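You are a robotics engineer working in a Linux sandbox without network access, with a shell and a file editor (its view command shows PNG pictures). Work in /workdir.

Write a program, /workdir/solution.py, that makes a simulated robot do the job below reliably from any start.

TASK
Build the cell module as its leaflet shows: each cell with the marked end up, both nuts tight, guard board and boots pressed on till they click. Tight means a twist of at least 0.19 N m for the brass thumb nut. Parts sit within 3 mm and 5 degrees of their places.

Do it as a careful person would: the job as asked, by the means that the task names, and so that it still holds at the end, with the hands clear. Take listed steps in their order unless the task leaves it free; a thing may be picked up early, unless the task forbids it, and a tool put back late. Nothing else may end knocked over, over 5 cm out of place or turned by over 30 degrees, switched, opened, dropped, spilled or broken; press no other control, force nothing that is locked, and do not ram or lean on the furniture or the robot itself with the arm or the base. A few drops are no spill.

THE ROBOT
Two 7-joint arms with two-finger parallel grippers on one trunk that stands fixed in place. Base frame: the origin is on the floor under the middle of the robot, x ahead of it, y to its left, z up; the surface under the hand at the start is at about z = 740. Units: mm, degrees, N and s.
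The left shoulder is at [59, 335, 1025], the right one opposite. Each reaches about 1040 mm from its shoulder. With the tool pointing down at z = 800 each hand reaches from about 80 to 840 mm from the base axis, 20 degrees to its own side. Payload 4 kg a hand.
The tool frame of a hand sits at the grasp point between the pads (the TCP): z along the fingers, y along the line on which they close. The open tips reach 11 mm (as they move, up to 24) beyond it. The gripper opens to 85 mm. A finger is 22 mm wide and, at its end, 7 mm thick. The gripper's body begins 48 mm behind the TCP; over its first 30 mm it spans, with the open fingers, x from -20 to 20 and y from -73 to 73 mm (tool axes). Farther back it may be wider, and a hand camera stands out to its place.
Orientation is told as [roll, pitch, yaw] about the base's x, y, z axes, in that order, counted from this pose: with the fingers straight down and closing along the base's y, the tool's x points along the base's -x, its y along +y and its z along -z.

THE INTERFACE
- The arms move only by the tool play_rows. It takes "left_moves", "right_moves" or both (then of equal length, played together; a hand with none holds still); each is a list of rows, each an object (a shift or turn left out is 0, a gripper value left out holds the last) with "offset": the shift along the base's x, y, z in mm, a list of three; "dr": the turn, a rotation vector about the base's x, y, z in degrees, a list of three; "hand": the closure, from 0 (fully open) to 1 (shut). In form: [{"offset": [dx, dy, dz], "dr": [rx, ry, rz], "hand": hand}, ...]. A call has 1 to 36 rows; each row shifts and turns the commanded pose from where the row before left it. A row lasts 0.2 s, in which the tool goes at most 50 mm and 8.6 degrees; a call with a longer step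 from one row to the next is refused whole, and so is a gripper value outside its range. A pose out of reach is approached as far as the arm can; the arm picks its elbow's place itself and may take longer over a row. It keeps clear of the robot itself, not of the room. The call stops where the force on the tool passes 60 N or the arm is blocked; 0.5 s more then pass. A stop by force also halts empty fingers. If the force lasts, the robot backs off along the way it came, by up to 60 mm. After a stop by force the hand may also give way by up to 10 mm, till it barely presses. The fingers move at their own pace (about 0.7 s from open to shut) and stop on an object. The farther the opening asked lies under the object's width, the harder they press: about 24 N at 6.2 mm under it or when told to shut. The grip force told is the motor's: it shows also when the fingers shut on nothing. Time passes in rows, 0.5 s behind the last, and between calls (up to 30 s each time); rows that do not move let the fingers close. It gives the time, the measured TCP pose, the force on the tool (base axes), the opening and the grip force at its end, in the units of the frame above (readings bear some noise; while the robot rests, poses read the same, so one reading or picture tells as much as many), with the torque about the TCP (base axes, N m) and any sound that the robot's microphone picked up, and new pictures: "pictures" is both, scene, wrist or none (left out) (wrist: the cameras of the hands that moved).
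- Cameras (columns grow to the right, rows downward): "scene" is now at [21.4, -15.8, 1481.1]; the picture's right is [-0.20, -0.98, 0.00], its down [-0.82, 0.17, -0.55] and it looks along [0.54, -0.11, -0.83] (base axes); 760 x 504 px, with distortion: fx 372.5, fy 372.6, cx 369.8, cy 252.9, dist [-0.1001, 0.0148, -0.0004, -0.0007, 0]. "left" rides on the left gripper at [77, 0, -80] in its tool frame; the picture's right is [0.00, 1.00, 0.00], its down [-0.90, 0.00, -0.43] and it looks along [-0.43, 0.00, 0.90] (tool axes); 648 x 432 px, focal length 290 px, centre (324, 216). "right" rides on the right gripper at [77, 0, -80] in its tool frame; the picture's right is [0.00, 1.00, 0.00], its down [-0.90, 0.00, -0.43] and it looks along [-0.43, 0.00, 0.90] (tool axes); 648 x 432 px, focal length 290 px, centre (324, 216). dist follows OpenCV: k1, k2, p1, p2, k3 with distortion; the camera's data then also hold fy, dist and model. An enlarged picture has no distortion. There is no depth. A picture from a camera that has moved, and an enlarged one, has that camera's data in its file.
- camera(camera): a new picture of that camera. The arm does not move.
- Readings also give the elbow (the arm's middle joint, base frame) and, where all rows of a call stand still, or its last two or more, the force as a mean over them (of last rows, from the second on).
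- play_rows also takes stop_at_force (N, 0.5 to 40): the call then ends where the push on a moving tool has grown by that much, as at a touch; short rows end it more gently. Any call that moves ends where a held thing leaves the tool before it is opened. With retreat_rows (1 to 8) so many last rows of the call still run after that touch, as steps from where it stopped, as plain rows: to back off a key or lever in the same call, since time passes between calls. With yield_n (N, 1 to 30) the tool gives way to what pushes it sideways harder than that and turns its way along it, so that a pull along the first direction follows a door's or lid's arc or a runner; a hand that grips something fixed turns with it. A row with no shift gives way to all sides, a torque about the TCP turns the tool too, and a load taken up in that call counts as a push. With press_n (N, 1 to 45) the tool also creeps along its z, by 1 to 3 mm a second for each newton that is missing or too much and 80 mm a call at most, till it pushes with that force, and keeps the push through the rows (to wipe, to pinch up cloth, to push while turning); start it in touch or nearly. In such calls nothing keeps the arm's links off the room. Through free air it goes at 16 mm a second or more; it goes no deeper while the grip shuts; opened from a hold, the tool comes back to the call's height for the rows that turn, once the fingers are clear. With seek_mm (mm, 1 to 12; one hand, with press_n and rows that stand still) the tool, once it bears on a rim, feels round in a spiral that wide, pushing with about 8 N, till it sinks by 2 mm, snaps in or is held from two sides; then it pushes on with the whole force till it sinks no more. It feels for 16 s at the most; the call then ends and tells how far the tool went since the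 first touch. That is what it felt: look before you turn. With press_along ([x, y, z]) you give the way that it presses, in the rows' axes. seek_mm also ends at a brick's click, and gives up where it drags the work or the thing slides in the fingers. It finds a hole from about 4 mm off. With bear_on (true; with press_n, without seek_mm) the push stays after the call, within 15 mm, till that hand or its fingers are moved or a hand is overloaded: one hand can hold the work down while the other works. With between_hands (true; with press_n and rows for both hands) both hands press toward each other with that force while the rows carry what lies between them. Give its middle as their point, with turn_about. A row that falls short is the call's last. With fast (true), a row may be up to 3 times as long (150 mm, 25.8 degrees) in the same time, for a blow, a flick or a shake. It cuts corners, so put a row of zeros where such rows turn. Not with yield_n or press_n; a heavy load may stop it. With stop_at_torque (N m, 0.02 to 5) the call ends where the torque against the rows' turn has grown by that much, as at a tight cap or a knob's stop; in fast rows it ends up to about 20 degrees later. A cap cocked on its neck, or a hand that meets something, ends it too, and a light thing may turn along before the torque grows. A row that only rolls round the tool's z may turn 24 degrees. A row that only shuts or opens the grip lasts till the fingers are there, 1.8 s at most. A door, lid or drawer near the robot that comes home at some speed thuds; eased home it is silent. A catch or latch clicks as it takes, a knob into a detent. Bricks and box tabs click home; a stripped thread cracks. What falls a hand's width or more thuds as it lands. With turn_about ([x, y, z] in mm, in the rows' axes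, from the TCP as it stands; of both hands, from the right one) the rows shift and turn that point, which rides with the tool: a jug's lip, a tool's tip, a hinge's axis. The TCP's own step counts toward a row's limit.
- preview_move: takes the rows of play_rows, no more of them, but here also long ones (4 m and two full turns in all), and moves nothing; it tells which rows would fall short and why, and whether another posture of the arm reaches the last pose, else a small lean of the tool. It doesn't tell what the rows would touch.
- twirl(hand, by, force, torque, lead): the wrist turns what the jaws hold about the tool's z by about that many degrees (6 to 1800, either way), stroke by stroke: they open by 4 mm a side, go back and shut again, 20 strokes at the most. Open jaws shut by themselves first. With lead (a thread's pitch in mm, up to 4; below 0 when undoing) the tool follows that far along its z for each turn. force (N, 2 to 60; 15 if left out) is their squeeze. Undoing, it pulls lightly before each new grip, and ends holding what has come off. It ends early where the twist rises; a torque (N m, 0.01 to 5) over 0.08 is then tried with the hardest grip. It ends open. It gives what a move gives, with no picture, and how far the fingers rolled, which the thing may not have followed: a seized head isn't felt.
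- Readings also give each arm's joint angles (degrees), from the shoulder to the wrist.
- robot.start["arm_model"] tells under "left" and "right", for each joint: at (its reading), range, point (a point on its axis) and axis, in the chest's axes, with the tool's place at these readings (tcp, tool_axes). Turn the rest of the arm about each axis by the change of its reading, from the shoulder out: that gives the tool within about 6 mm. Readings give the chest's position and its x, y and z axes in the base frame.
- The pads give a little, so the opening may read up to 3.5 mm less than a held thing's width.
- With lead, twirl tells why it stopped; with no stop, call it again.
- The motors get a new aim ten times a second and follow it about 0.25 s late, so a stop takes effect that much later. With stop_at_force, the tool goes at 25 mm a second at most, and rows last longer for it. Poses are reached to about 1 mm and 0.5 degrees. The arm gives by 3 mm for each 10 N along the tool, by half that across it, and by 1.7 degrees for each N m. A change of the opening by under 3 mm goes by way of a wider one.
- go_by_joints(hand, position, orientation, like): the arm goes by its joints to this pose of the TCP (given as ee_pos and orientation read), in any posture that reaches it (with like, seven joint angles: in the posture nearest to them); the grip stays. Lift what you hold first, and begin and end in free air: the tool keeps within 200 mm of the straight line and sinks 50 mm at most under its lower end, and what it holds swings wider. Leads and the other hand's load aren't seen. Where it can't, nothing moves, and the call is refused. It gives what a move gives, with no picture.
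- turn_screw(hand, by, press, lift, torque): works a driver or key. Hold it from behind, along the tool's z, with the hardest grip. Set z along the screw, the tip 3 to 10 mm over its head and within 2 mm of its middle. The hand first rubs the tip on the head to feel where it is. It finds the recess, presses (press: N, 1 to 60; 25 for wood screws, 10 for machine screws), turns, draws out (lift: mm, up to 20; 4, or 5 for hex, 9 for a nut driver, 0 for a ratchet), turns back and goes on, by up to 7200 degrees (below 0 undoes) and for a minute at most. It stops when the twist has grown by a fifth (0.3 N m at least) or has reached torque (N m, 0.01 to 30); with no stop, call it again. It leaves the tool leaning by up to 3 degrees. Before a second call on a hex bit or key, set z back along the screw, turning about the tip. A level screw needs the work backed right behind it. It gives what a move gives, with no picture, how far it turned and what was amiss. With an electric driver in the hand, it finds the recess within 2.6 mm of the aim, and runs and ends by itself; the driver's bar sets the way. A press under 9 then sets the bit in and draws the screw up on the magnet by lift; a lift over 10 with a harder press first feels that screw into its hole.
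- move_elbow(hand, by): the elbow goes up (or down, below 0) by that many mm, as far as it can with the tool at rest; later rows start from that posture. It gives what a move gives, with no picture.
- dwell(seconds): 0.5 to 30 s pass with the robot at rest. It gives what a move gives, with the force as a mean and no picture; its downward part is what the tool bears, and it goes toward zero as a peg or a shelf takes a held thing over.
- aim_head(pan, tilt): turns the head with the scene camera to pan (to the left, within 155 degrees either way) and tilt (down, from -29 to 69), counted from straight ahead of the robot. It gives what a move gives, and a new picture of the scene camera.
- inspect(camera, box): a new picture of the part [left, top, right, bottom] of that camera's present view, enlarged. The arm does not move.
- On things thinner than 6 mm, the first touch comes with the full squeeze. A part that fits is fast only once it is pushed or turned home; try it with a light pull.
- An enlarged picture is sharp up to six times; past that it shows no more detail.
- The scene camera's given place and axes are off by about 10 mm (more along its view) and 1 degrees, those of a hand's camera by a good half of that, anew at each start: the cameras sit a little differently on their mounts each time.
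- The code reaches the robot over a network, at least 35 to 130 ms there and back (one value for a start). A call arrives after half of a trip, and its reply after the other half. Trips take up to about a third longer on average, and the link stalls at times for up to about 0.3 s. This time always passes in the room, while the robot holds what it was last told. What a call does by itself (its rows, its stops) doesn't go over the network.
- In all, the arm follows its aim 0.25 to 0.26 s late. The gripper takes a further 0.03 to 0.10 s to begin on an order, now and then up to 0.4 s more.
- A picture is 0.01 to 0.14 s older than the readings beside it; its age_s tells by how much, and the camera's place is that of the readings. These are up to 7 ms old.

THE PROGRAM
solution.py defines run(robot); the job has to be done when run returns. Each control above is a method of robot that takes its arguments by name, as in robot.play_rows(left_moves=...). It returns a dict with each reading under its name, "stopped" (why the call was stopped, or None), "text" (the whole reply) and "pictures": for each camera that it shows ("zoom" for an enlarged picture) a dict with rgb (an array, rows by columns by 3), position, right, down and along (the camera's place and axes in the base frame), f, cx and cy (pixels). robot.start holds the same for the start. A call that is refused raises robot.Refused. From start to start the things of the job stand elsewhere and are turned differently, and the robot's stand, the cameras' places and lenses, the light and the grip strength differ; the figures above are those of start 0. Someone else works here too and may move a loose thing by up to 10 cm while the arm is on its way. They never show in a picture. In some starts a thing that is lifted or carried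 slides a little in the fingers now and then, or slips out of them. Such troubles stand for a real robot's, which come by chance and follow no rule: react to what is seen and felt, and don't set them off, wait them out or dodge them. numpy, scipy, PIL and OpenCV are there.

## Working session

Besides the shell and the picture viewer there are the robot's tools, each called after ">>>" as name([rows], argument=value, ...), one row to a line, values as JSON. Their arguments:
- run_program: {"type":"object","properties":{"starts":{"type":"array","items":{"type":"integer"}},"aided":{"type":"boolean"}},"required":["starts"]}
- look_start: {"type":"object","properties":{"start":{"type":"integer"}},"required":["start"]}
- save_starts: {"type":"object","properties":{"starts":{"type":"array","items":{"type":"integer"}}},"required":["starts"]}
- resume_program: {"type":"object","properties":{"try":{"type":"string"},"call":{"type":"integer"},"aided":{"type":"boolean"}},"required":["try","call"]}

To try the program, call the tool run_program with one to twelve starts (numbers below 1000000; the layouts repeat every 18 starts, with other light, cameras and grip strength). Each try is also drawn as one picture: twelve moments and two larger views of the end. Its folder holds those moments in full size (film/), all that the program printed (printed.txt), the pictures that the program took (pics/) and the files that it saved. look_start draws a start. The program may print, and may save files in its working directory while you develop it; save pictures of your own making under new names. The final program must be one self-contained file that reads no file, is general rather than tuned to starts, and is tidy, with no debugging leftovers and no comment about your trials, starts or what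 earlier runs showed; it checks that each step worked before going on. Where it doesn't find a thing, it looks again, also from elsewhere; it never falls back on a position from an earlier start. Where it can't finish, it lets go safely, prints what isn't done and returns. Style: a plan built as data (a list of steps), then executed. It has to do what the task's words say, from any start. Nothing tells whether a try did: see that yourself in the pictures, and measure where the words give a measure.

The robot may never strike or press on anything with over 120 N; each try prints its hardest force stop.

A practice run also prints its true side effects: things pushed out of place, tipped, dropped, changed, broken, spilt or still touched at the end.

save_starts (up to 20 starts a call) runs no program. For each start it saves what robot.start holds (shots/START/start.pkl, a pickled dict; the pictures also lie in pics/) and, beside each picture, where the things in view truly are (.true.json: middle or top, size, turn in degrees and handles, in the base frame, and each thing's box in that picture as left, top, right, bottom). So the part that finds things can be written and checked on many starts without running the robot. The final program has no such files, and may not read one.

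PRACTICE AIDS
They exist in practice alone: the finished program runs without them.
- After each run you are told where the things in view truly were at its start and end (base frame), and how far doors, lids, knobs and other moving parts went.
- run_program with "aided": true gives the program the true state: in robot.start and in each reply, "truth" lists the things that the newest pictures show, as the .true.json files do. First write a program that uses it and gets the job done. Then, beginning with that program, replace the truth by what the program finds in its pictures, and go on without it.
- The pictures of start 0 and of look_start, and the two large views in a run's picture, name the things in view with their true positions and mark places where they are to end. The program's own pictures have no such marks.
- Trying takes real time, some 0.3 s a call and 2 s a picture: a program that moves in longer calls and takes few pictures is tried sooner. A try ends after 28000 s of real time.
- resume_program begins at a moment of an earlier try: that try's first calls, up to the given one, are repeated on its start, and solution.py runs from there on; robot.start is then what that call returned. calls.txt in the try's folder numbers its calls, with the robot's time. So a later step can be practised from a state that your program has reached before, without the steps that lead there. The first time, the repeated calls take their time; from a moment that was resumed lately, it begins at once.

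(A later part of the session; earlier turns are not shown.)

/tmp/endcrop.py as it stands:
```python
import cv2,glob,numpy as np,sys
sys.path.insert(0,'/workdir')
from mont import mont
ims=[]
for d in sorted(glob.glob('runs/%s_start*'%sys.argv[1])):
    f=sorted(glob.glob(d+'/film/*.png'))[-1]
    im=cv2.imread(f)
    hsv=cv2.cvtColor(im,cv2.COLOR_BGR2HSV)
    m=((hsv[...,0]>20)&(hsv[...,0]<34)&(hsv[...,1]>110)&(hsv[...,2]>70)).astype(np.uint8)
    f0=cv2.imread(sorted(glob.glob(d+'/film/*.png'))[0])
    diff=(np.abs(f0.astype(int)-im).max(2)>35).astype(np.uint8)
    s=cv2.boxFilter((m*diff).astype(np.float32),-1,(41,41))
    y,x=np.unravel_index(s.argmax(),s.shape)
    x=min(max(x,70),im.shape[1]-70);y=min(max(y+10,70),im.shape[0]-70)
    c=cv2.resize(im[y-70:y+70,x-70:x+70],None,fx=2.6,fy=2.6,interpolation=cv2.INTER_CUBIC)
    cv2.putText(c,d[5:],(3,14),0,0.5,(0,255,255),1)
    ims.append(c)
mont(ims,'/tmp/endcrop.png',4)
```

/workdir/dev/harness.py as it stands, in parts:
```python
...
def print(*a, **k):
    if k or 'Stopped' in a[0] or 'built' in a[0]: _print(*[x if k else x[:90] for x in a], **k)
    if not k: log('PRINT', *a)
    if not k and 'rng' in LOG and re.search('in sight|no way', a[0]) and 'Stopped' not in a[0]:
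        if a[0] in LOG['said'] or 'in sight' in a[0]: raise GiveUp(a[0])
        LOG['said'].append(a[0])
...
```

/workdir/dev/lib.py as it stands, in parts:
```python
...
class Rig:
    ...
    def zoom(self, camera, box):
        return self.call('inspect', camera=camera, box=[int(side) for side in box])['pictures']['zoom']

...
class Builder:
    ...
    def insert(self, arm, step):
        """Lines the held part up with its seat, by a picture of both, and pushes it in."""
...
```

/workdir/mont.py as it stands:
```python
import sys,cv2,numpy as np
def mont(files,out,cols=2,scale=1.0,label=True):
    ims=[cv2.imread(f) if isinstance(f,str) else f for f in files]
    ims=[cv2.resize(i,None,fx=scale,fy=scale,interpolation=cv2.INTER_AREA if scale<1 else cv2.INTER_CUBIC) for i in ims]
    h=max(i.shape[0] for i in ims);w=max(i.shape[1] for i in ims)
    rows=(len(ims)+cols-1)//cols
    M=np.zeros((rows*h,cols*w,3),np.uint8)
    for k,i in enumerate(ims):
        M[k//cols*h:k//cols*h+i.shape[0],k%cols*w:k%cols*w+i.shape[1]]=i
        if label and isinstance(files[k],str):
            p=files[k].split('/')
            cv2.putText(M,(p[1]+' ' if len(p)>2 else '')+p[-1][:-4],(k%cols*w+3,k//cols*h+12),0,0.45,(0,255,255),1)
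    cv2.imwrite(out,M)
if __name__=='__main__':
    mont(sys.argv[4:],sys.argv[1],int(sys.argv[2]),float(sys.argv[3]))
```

```bash
cd /workdir; python /tmp/endcrop.py 040; F=""; for s in 146 147 148 149 150 151 152 153 154 155; do F="$F $(ls runs/040_start$s/pics/*.png | tail -5 | sed -n '1p;5p')"; done; python mont.py /tmp/end040.png 6 0.4 $F
cat > /tmp/dev.py <<'E'
import numpy as np
from scipy.optimize import least_squares
from scipy.spatial.transform import Rotation as R
D={146:((392,68,798),-103,dict(s=[(393,68,778)],c=[(409,49,791),(422,104,791),(416,77,791),(375,86,789),(381,114,789),(369,59,789),(403,22,790),(362,32,789)],v=[(376,-3,779),(409,138,781)],h=[(390,68,819)],p=[(383,42,826),(396,95,826)],k=[(390,68,834)])),
147:((419,-110,798),-45,dict(c=[(394,-115,790),(434,-155,792),(404,-66,789),(374,-95,789)],v=[(368,-60,778)],h=[(418,-110,820)],p=[(438,-129,827),(398,-90,826)],k=[(418,-110,835)],n=[(469,-160,852),(366,-59,848)],b=[(417,-109,856)],t=[(330,-58,768),(473,-200,774)])),
148:((463,-118,798),-21,dict(s=[(463,-118,778)],c=[(431,-84,789),(468,-142,791),(442,-132,790),(494,-153,791),(416,-122,789),(483,-104,791),(457,-93,790),(510,-113,791)],v=[(396,-93,778),(531,-144,782)],h=[(462,-118,820)],p=[(489,-127,827),(436,-108,825)],k=[(461,-117,835)])),
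149:((514,-14,799),-174,dict(s=[(514,-15,779)],c=[(498,5,791),(503,-36,791),(530,-34,791),(474,-40,790),(553,12,792),(558,-31,792),(525,8,791),(470,2,790)],v=[(586,-7,783),(442,-22,779)],h=[(514,-14,820)],p=[(541,-11,828),(485,-17,826)],k=[(513,-15,835)])),
150:((508,-58,801),76,dict(s=[(508,-58,781)],c=[(519,-103,793),(478,-94,793),(526,-76,793),(539,-22,793),(533,-49,793),(492,-39,793),(485,-67,793),(498,-12,793)],v=[(491,-128,783),(526,12,783)],h=[(509,-57,822)],p=[(515,-29,829),(501,-84,829)],k=[(509,-57,837)])),
151:((437,-5,798),105,dict(s=[(438,-6,778)],c=[(414,3,789),(454,13,791),(447,41,791),(461,-14,791),(468,-41,792),(428,-52,790),(420,-24,790),(406,30,789)],v=[(456,-75,781),(420,64,779)],h=[(436,-5,820)],p=[(429,21,826),(443,-32,827)],k=[(436,-5,835)])),
152:((472,-75,798),1,dict(s=[(473,-75,778)],c=[(486,-53,791),(430,-55,789),(458,-96,790),(515,-95,791),(486,-96,791),(431,-97,789),(458,-54,790),(514,-53,791)],v=[(401,-76,778)],h=[(472,-75,820)],p=[(443,-76,825),(500,-75,827)],k=[(472,-75,835)],n=[(543,-73,852)])),
153:((486,33,798),-175,dict(s=[(486,33,778)],c=[(529,16,791),(525,58,791),(498,55,791),(442,50,789),(469,53,790),(473,11,790),(501,13,791),(445,8,789)],v=[(414,27,778),(557,40,782)],h=[(485,33,820)],p=[(458,31,825),(513,36,827)],k=[(485,33,835)])),
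154:((417,-89,798),155,dict(s=[(418,-90,778)],c=[(396,-103,790),(447,-126,791),(389,-52,789),(371,-91,789),(464,-88,791),(414,-65,790),(439,-77,791),(421,-114,791)],v=[(353,-58,778),(483,-121,782)],h=[(417,-89,820)],p=[(392,-78,825),(442,-100,827)],k=[(417,-89,835)])),
155:((575,10,801),-90,dict(s=[(575,10,781)],c=[(596,-4,793),(555,-4,793),(597,24,793),(554,-32,793),(597,52,793),(555,52,793),(555,24,793),(597,-32,793)],v=[(575,82,783),(575,-62,783)],h=[(576,10,822)],p=[(576,37,829),(575,-19,829)],k=[(576,10,837)]))}
S=dict(s=[(0,0,-20)],c=[(x,y,-8) for x in(-42,-14,14,42) for y in(-21,21)],v=[(x,0,-18) for x in(-72,72)],h=[(0,0,21.5)],p=[(x,0,28) for x in(-28,28)],k=[(0,0,36.5)],n=[(x,0,52) for x in(-72,72)],b=[(0,0,58)],t=[(x,-26,-28) for x in(-101,101)])
for st,(b,yaw,P) in D.items():
    def dev(v,k):
        M=(R.from_rotvec([v[0],v[1],0],degrees=True)*R.from_euler('z',yaw,degrees=True)).as_matrix()
        L=(np.array(P[k])-b)@M
        return np.array([min((l-np.array(S[k])),key=np.linalg.norm) for l in L])
    v=least_squares(lambda v:np.concatenate([dev(v,k)[:,2]-v[2] for k in 'cv']),[0,0,0]).x
    print(st,'tilt %.1f'%np.hypot(*v[:2]),{k:round(float(np.linalg.norm(dev(v,k),axis=1).max()),1) for k in P})
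E
python /tmp/dev.py; cmp solution.py /tmp/clean_v3.py && echo final-file-unchanged
```

```text
146 tilt 2.5 {'s': 0.1, 'c': 0.9, 'v': 1.1, 'h': 1.2, 'p': 2.0, 'k': 0.6}
147 tilt 2.0 {'c': 0.9, 'v': 0.9, 'h': 0.9, 'p': 1.2, 'k': 1.1, 'n': 1.6, 'b': 0.8, 't': 1.5}
148 tilt 1.5 {'s': 0.5, 'c': 1.2, 'v': 0.7, 'h': 0.7, 'p': 1.0, 'k': 1.4}
149 tilt 1.4 {'s': 1.2, 'c': 1.1, 'v': 1.0, 'h': 0.7, 'p': 0.5, 'k': 1.0}
150 tilt 0.0 {'s': 0.0, 'c': 1.3, 'v': 0.6, 'h': 1.5, 'p': 1.8, 'k': 1.5}
151 tilt 2.5 {'s': 1.0, 'c': 1.1, 'v': 1.0, 'h': 0.5, 'p': 1.3, 'k': 0.8}
152 tilt 1.6 {'s': 0.5, 'c': 1.0, 'v': 0.5, 'h': 0.8, 'p': 0.9, 'k': 1.1, 'n': 0.9}
153 tilt 1.5 {'s': 0.5, 'c': 1.5, 'v': 1.4, 'h': 0.7, 'p': 0.8, 'k': 0.5}
154 tilt 1.5 {'s': 0.9, 'c': 1.2, 'v': 1.4, 'h': 0.8, 'p': 1.6, 'k': 1.1}
155 tilt 0.0 {'s': 0.0, 'c': 1.0, 'v': 0.0, 'h': 1.1, 'p': 1.4, 'k': 1.1}
final-file-unchanged
```

View /tmp/endcrop.png

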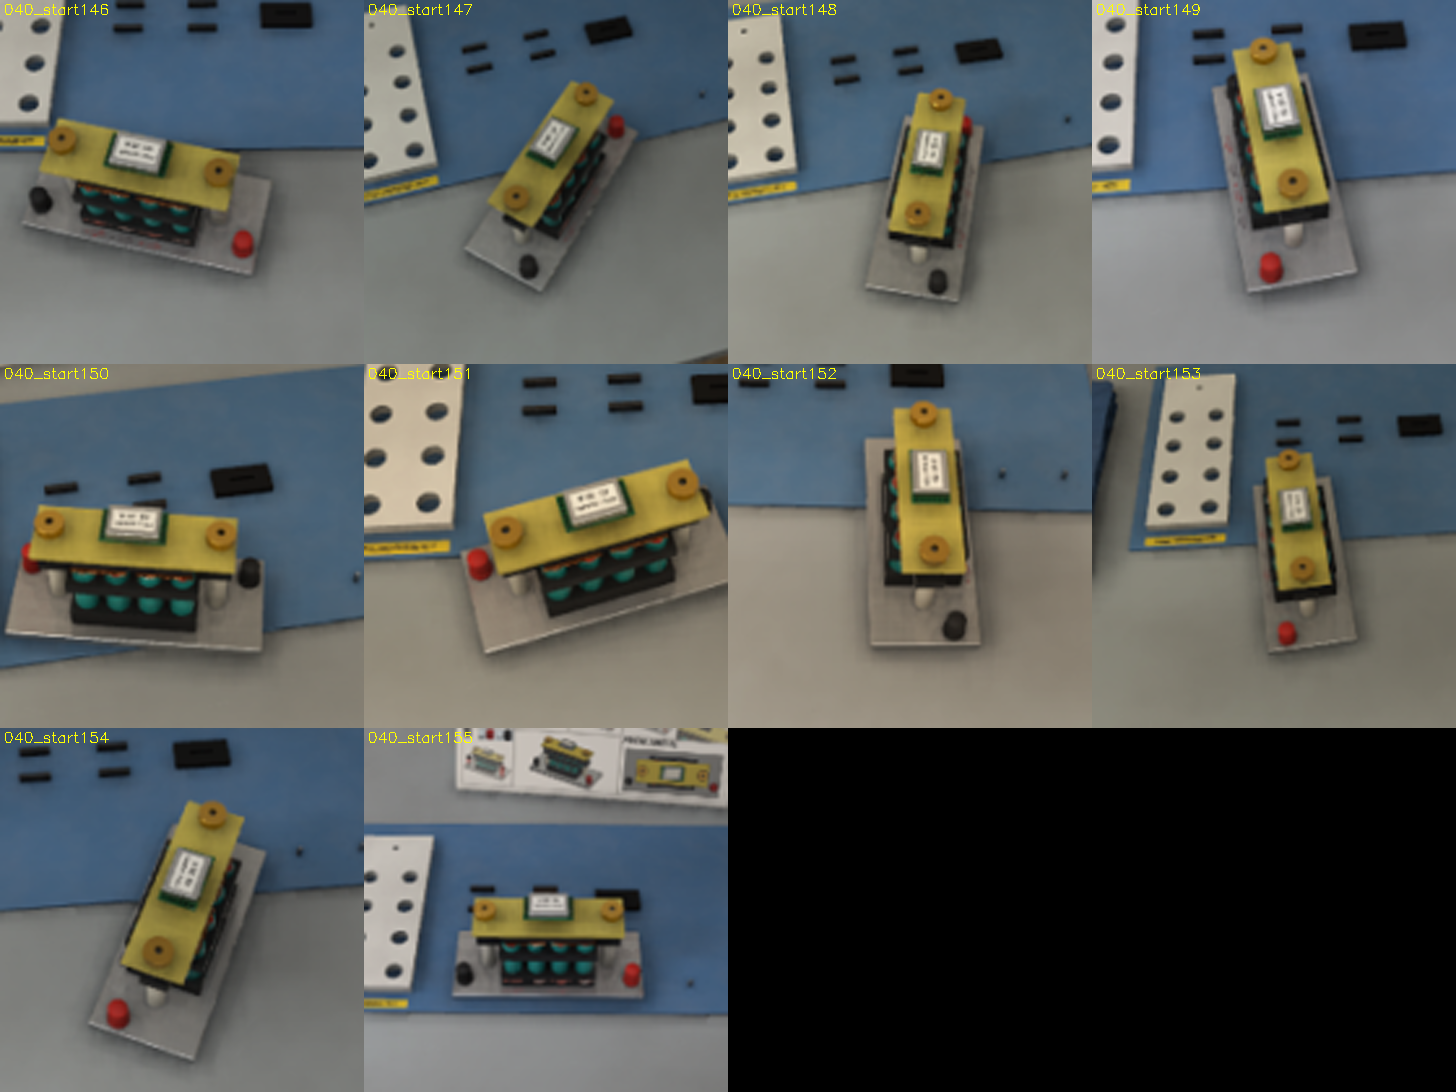

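View /tmp/end040.png

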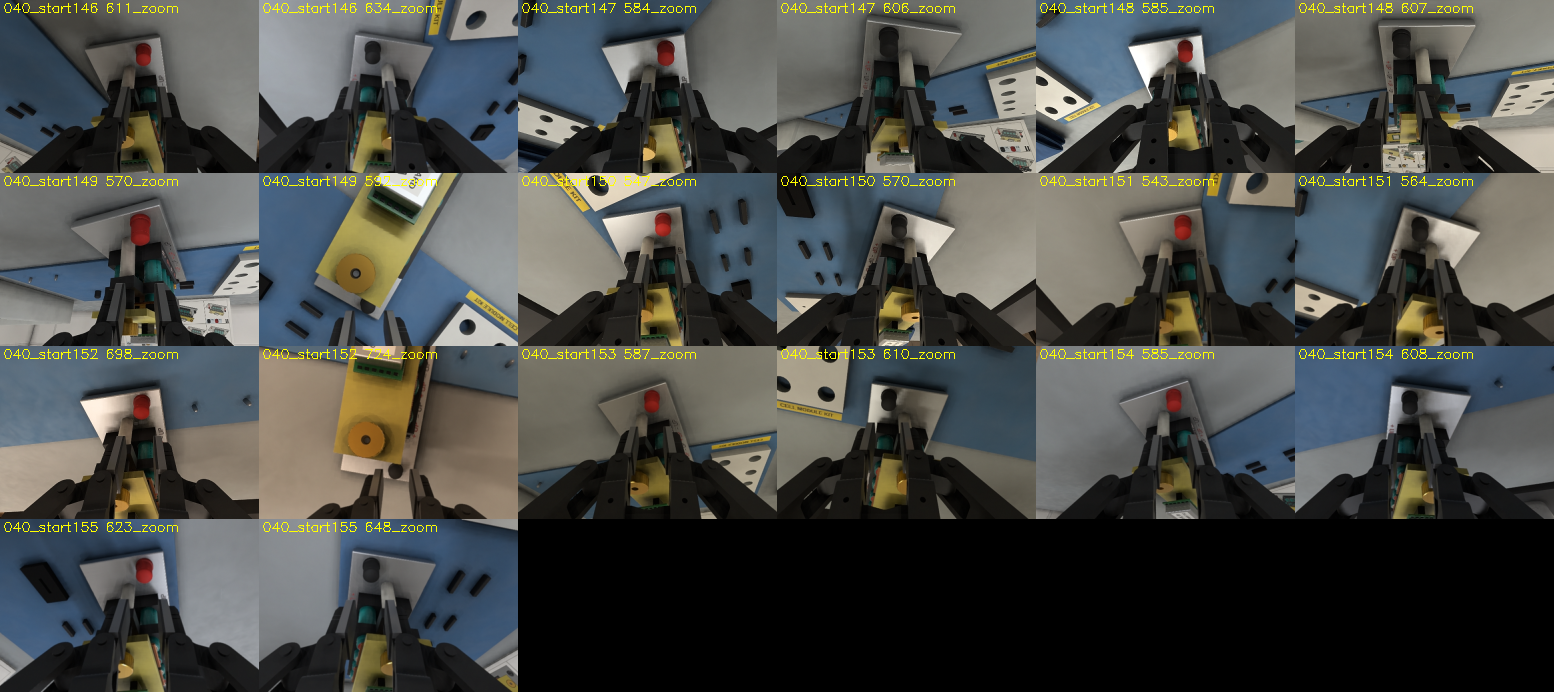

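```bash
cd /workdir; cat > /tmp/pol.py <<'E'
import cv2,glob,numpy as np,sys,json
sys.path.insert(0,'/workdir')
from mont import mont
B={146:(392,68,798,-103),147:(419,-110,798,-45),148:(463,-118,798,-21),149:(514,-14,799,-174),150:(508,-58,801,76),151:(437,-5,798,105),152:(472,-75,798,1),153:(486,33,798,-175),154:(417,-89,798,155),155:(575,10,801,-90)}
ims=[]
for d in sorted(glob.glob('runs/039_start*')+glob.glob('runs/040_start*')):
    fs=sorted(glob.glob(d+'/pics/*zoom.png'))
    for i,f in enumerate(fs):
        if i<50: continue
        hsv=cv2.cvtColor(cv2.imread(f),cv2.COLOR_BGR2HSV)[120:312,220:428]
        if ((hsv[...,0]>5)&(hsv[...,0]<15)&(hsv[...,1]>120)).mean()>0.6: break
    im=cv2.imread(fs[i-1])
    hsv=cv2.cvtColor(im,cv2.COLOR_BGR2HSV)
    m=((hsv[...,0]>75)&(hsv[...,0]<97)&(hsv[...,1]>90)&(hsv[...,2]>35)).astype(np.float32)
    s=cv2.GaussianBlur(m,(0,0),45);y,x=np.unravel_index(s.argmax(),s.shape)
    x=min(max(x,190),im.shape[1]-190);y=min(max(y,190),im.shape[0]-190)
    c=cv2.resize(im[y-190:y+190,x-190:x+190],(310,310),interpolation=cv2.INTER_AREA)
    cv2.putText(c,d[9:]+' '+fs[i-1][-12:-9],(3,14),0,0.5,(0,255,255),1);ims.append(c)
mont(ims,'/tmp/pol.png',5)
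E
python /tmp/pol.py
```

```text
(no output)
```

View /tmp/pol.png

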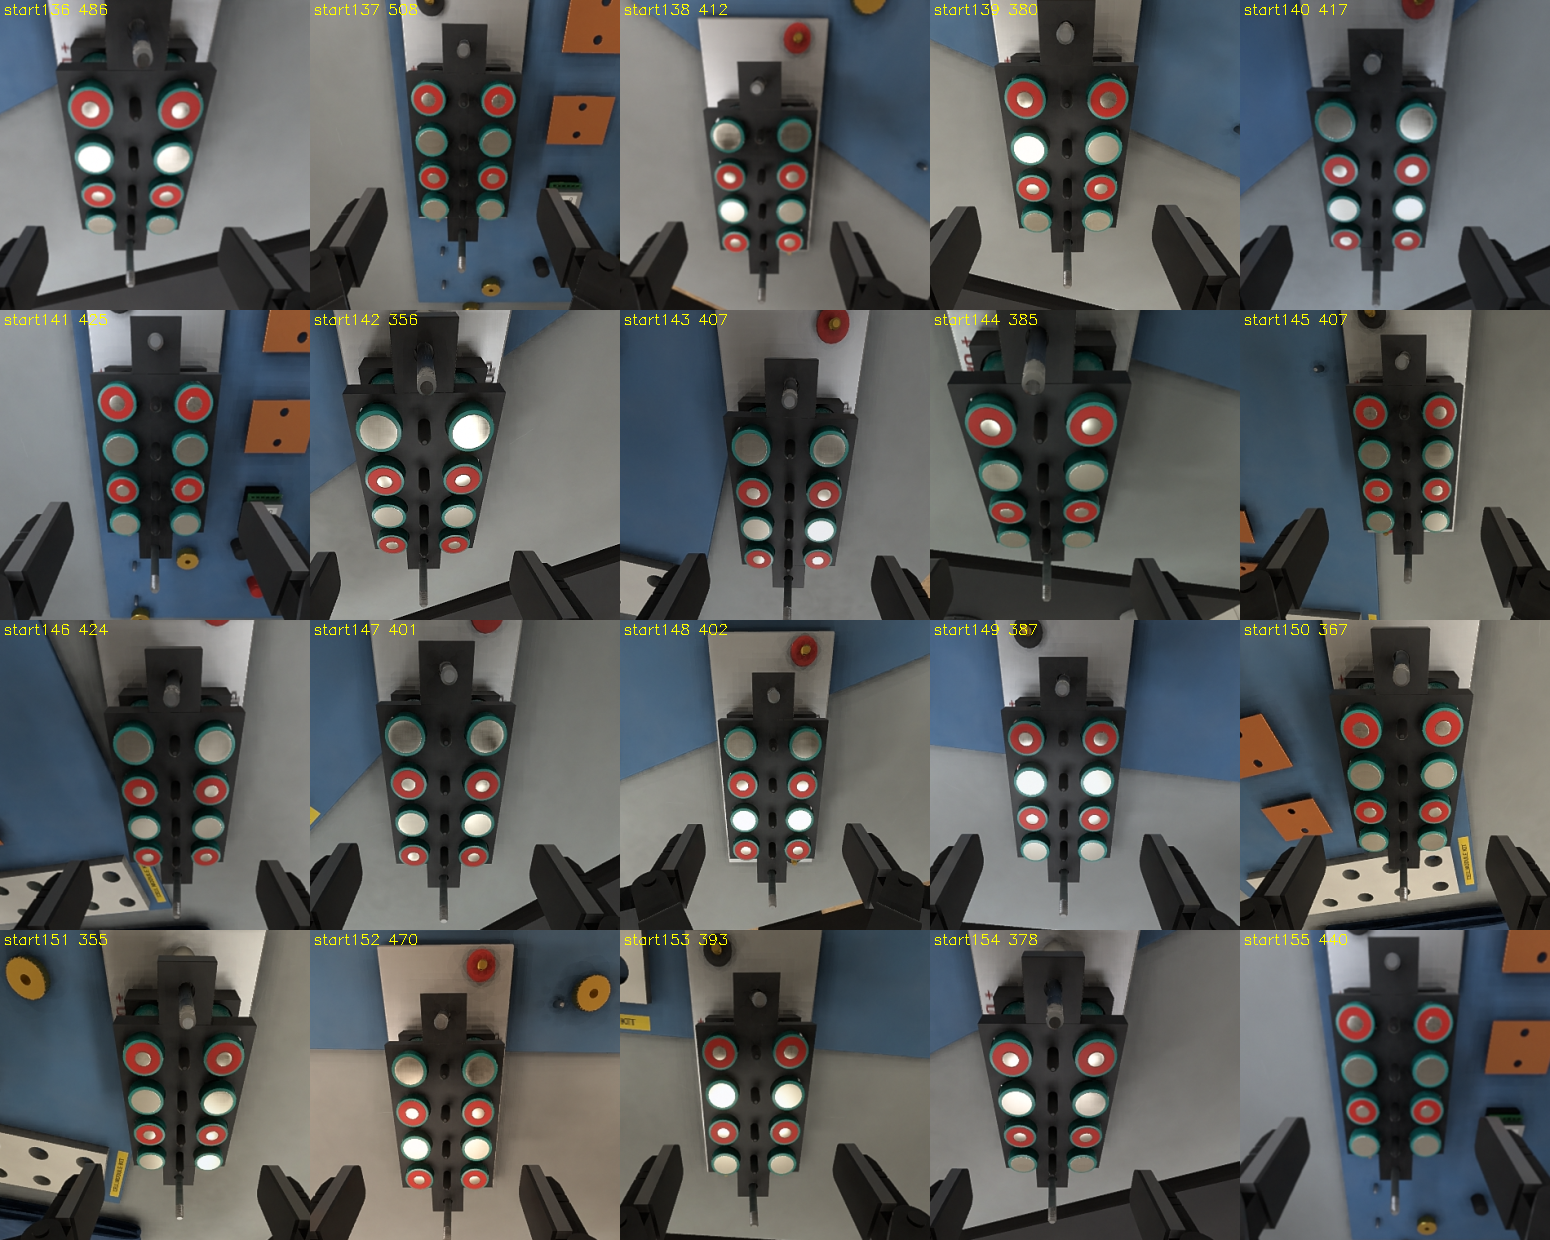

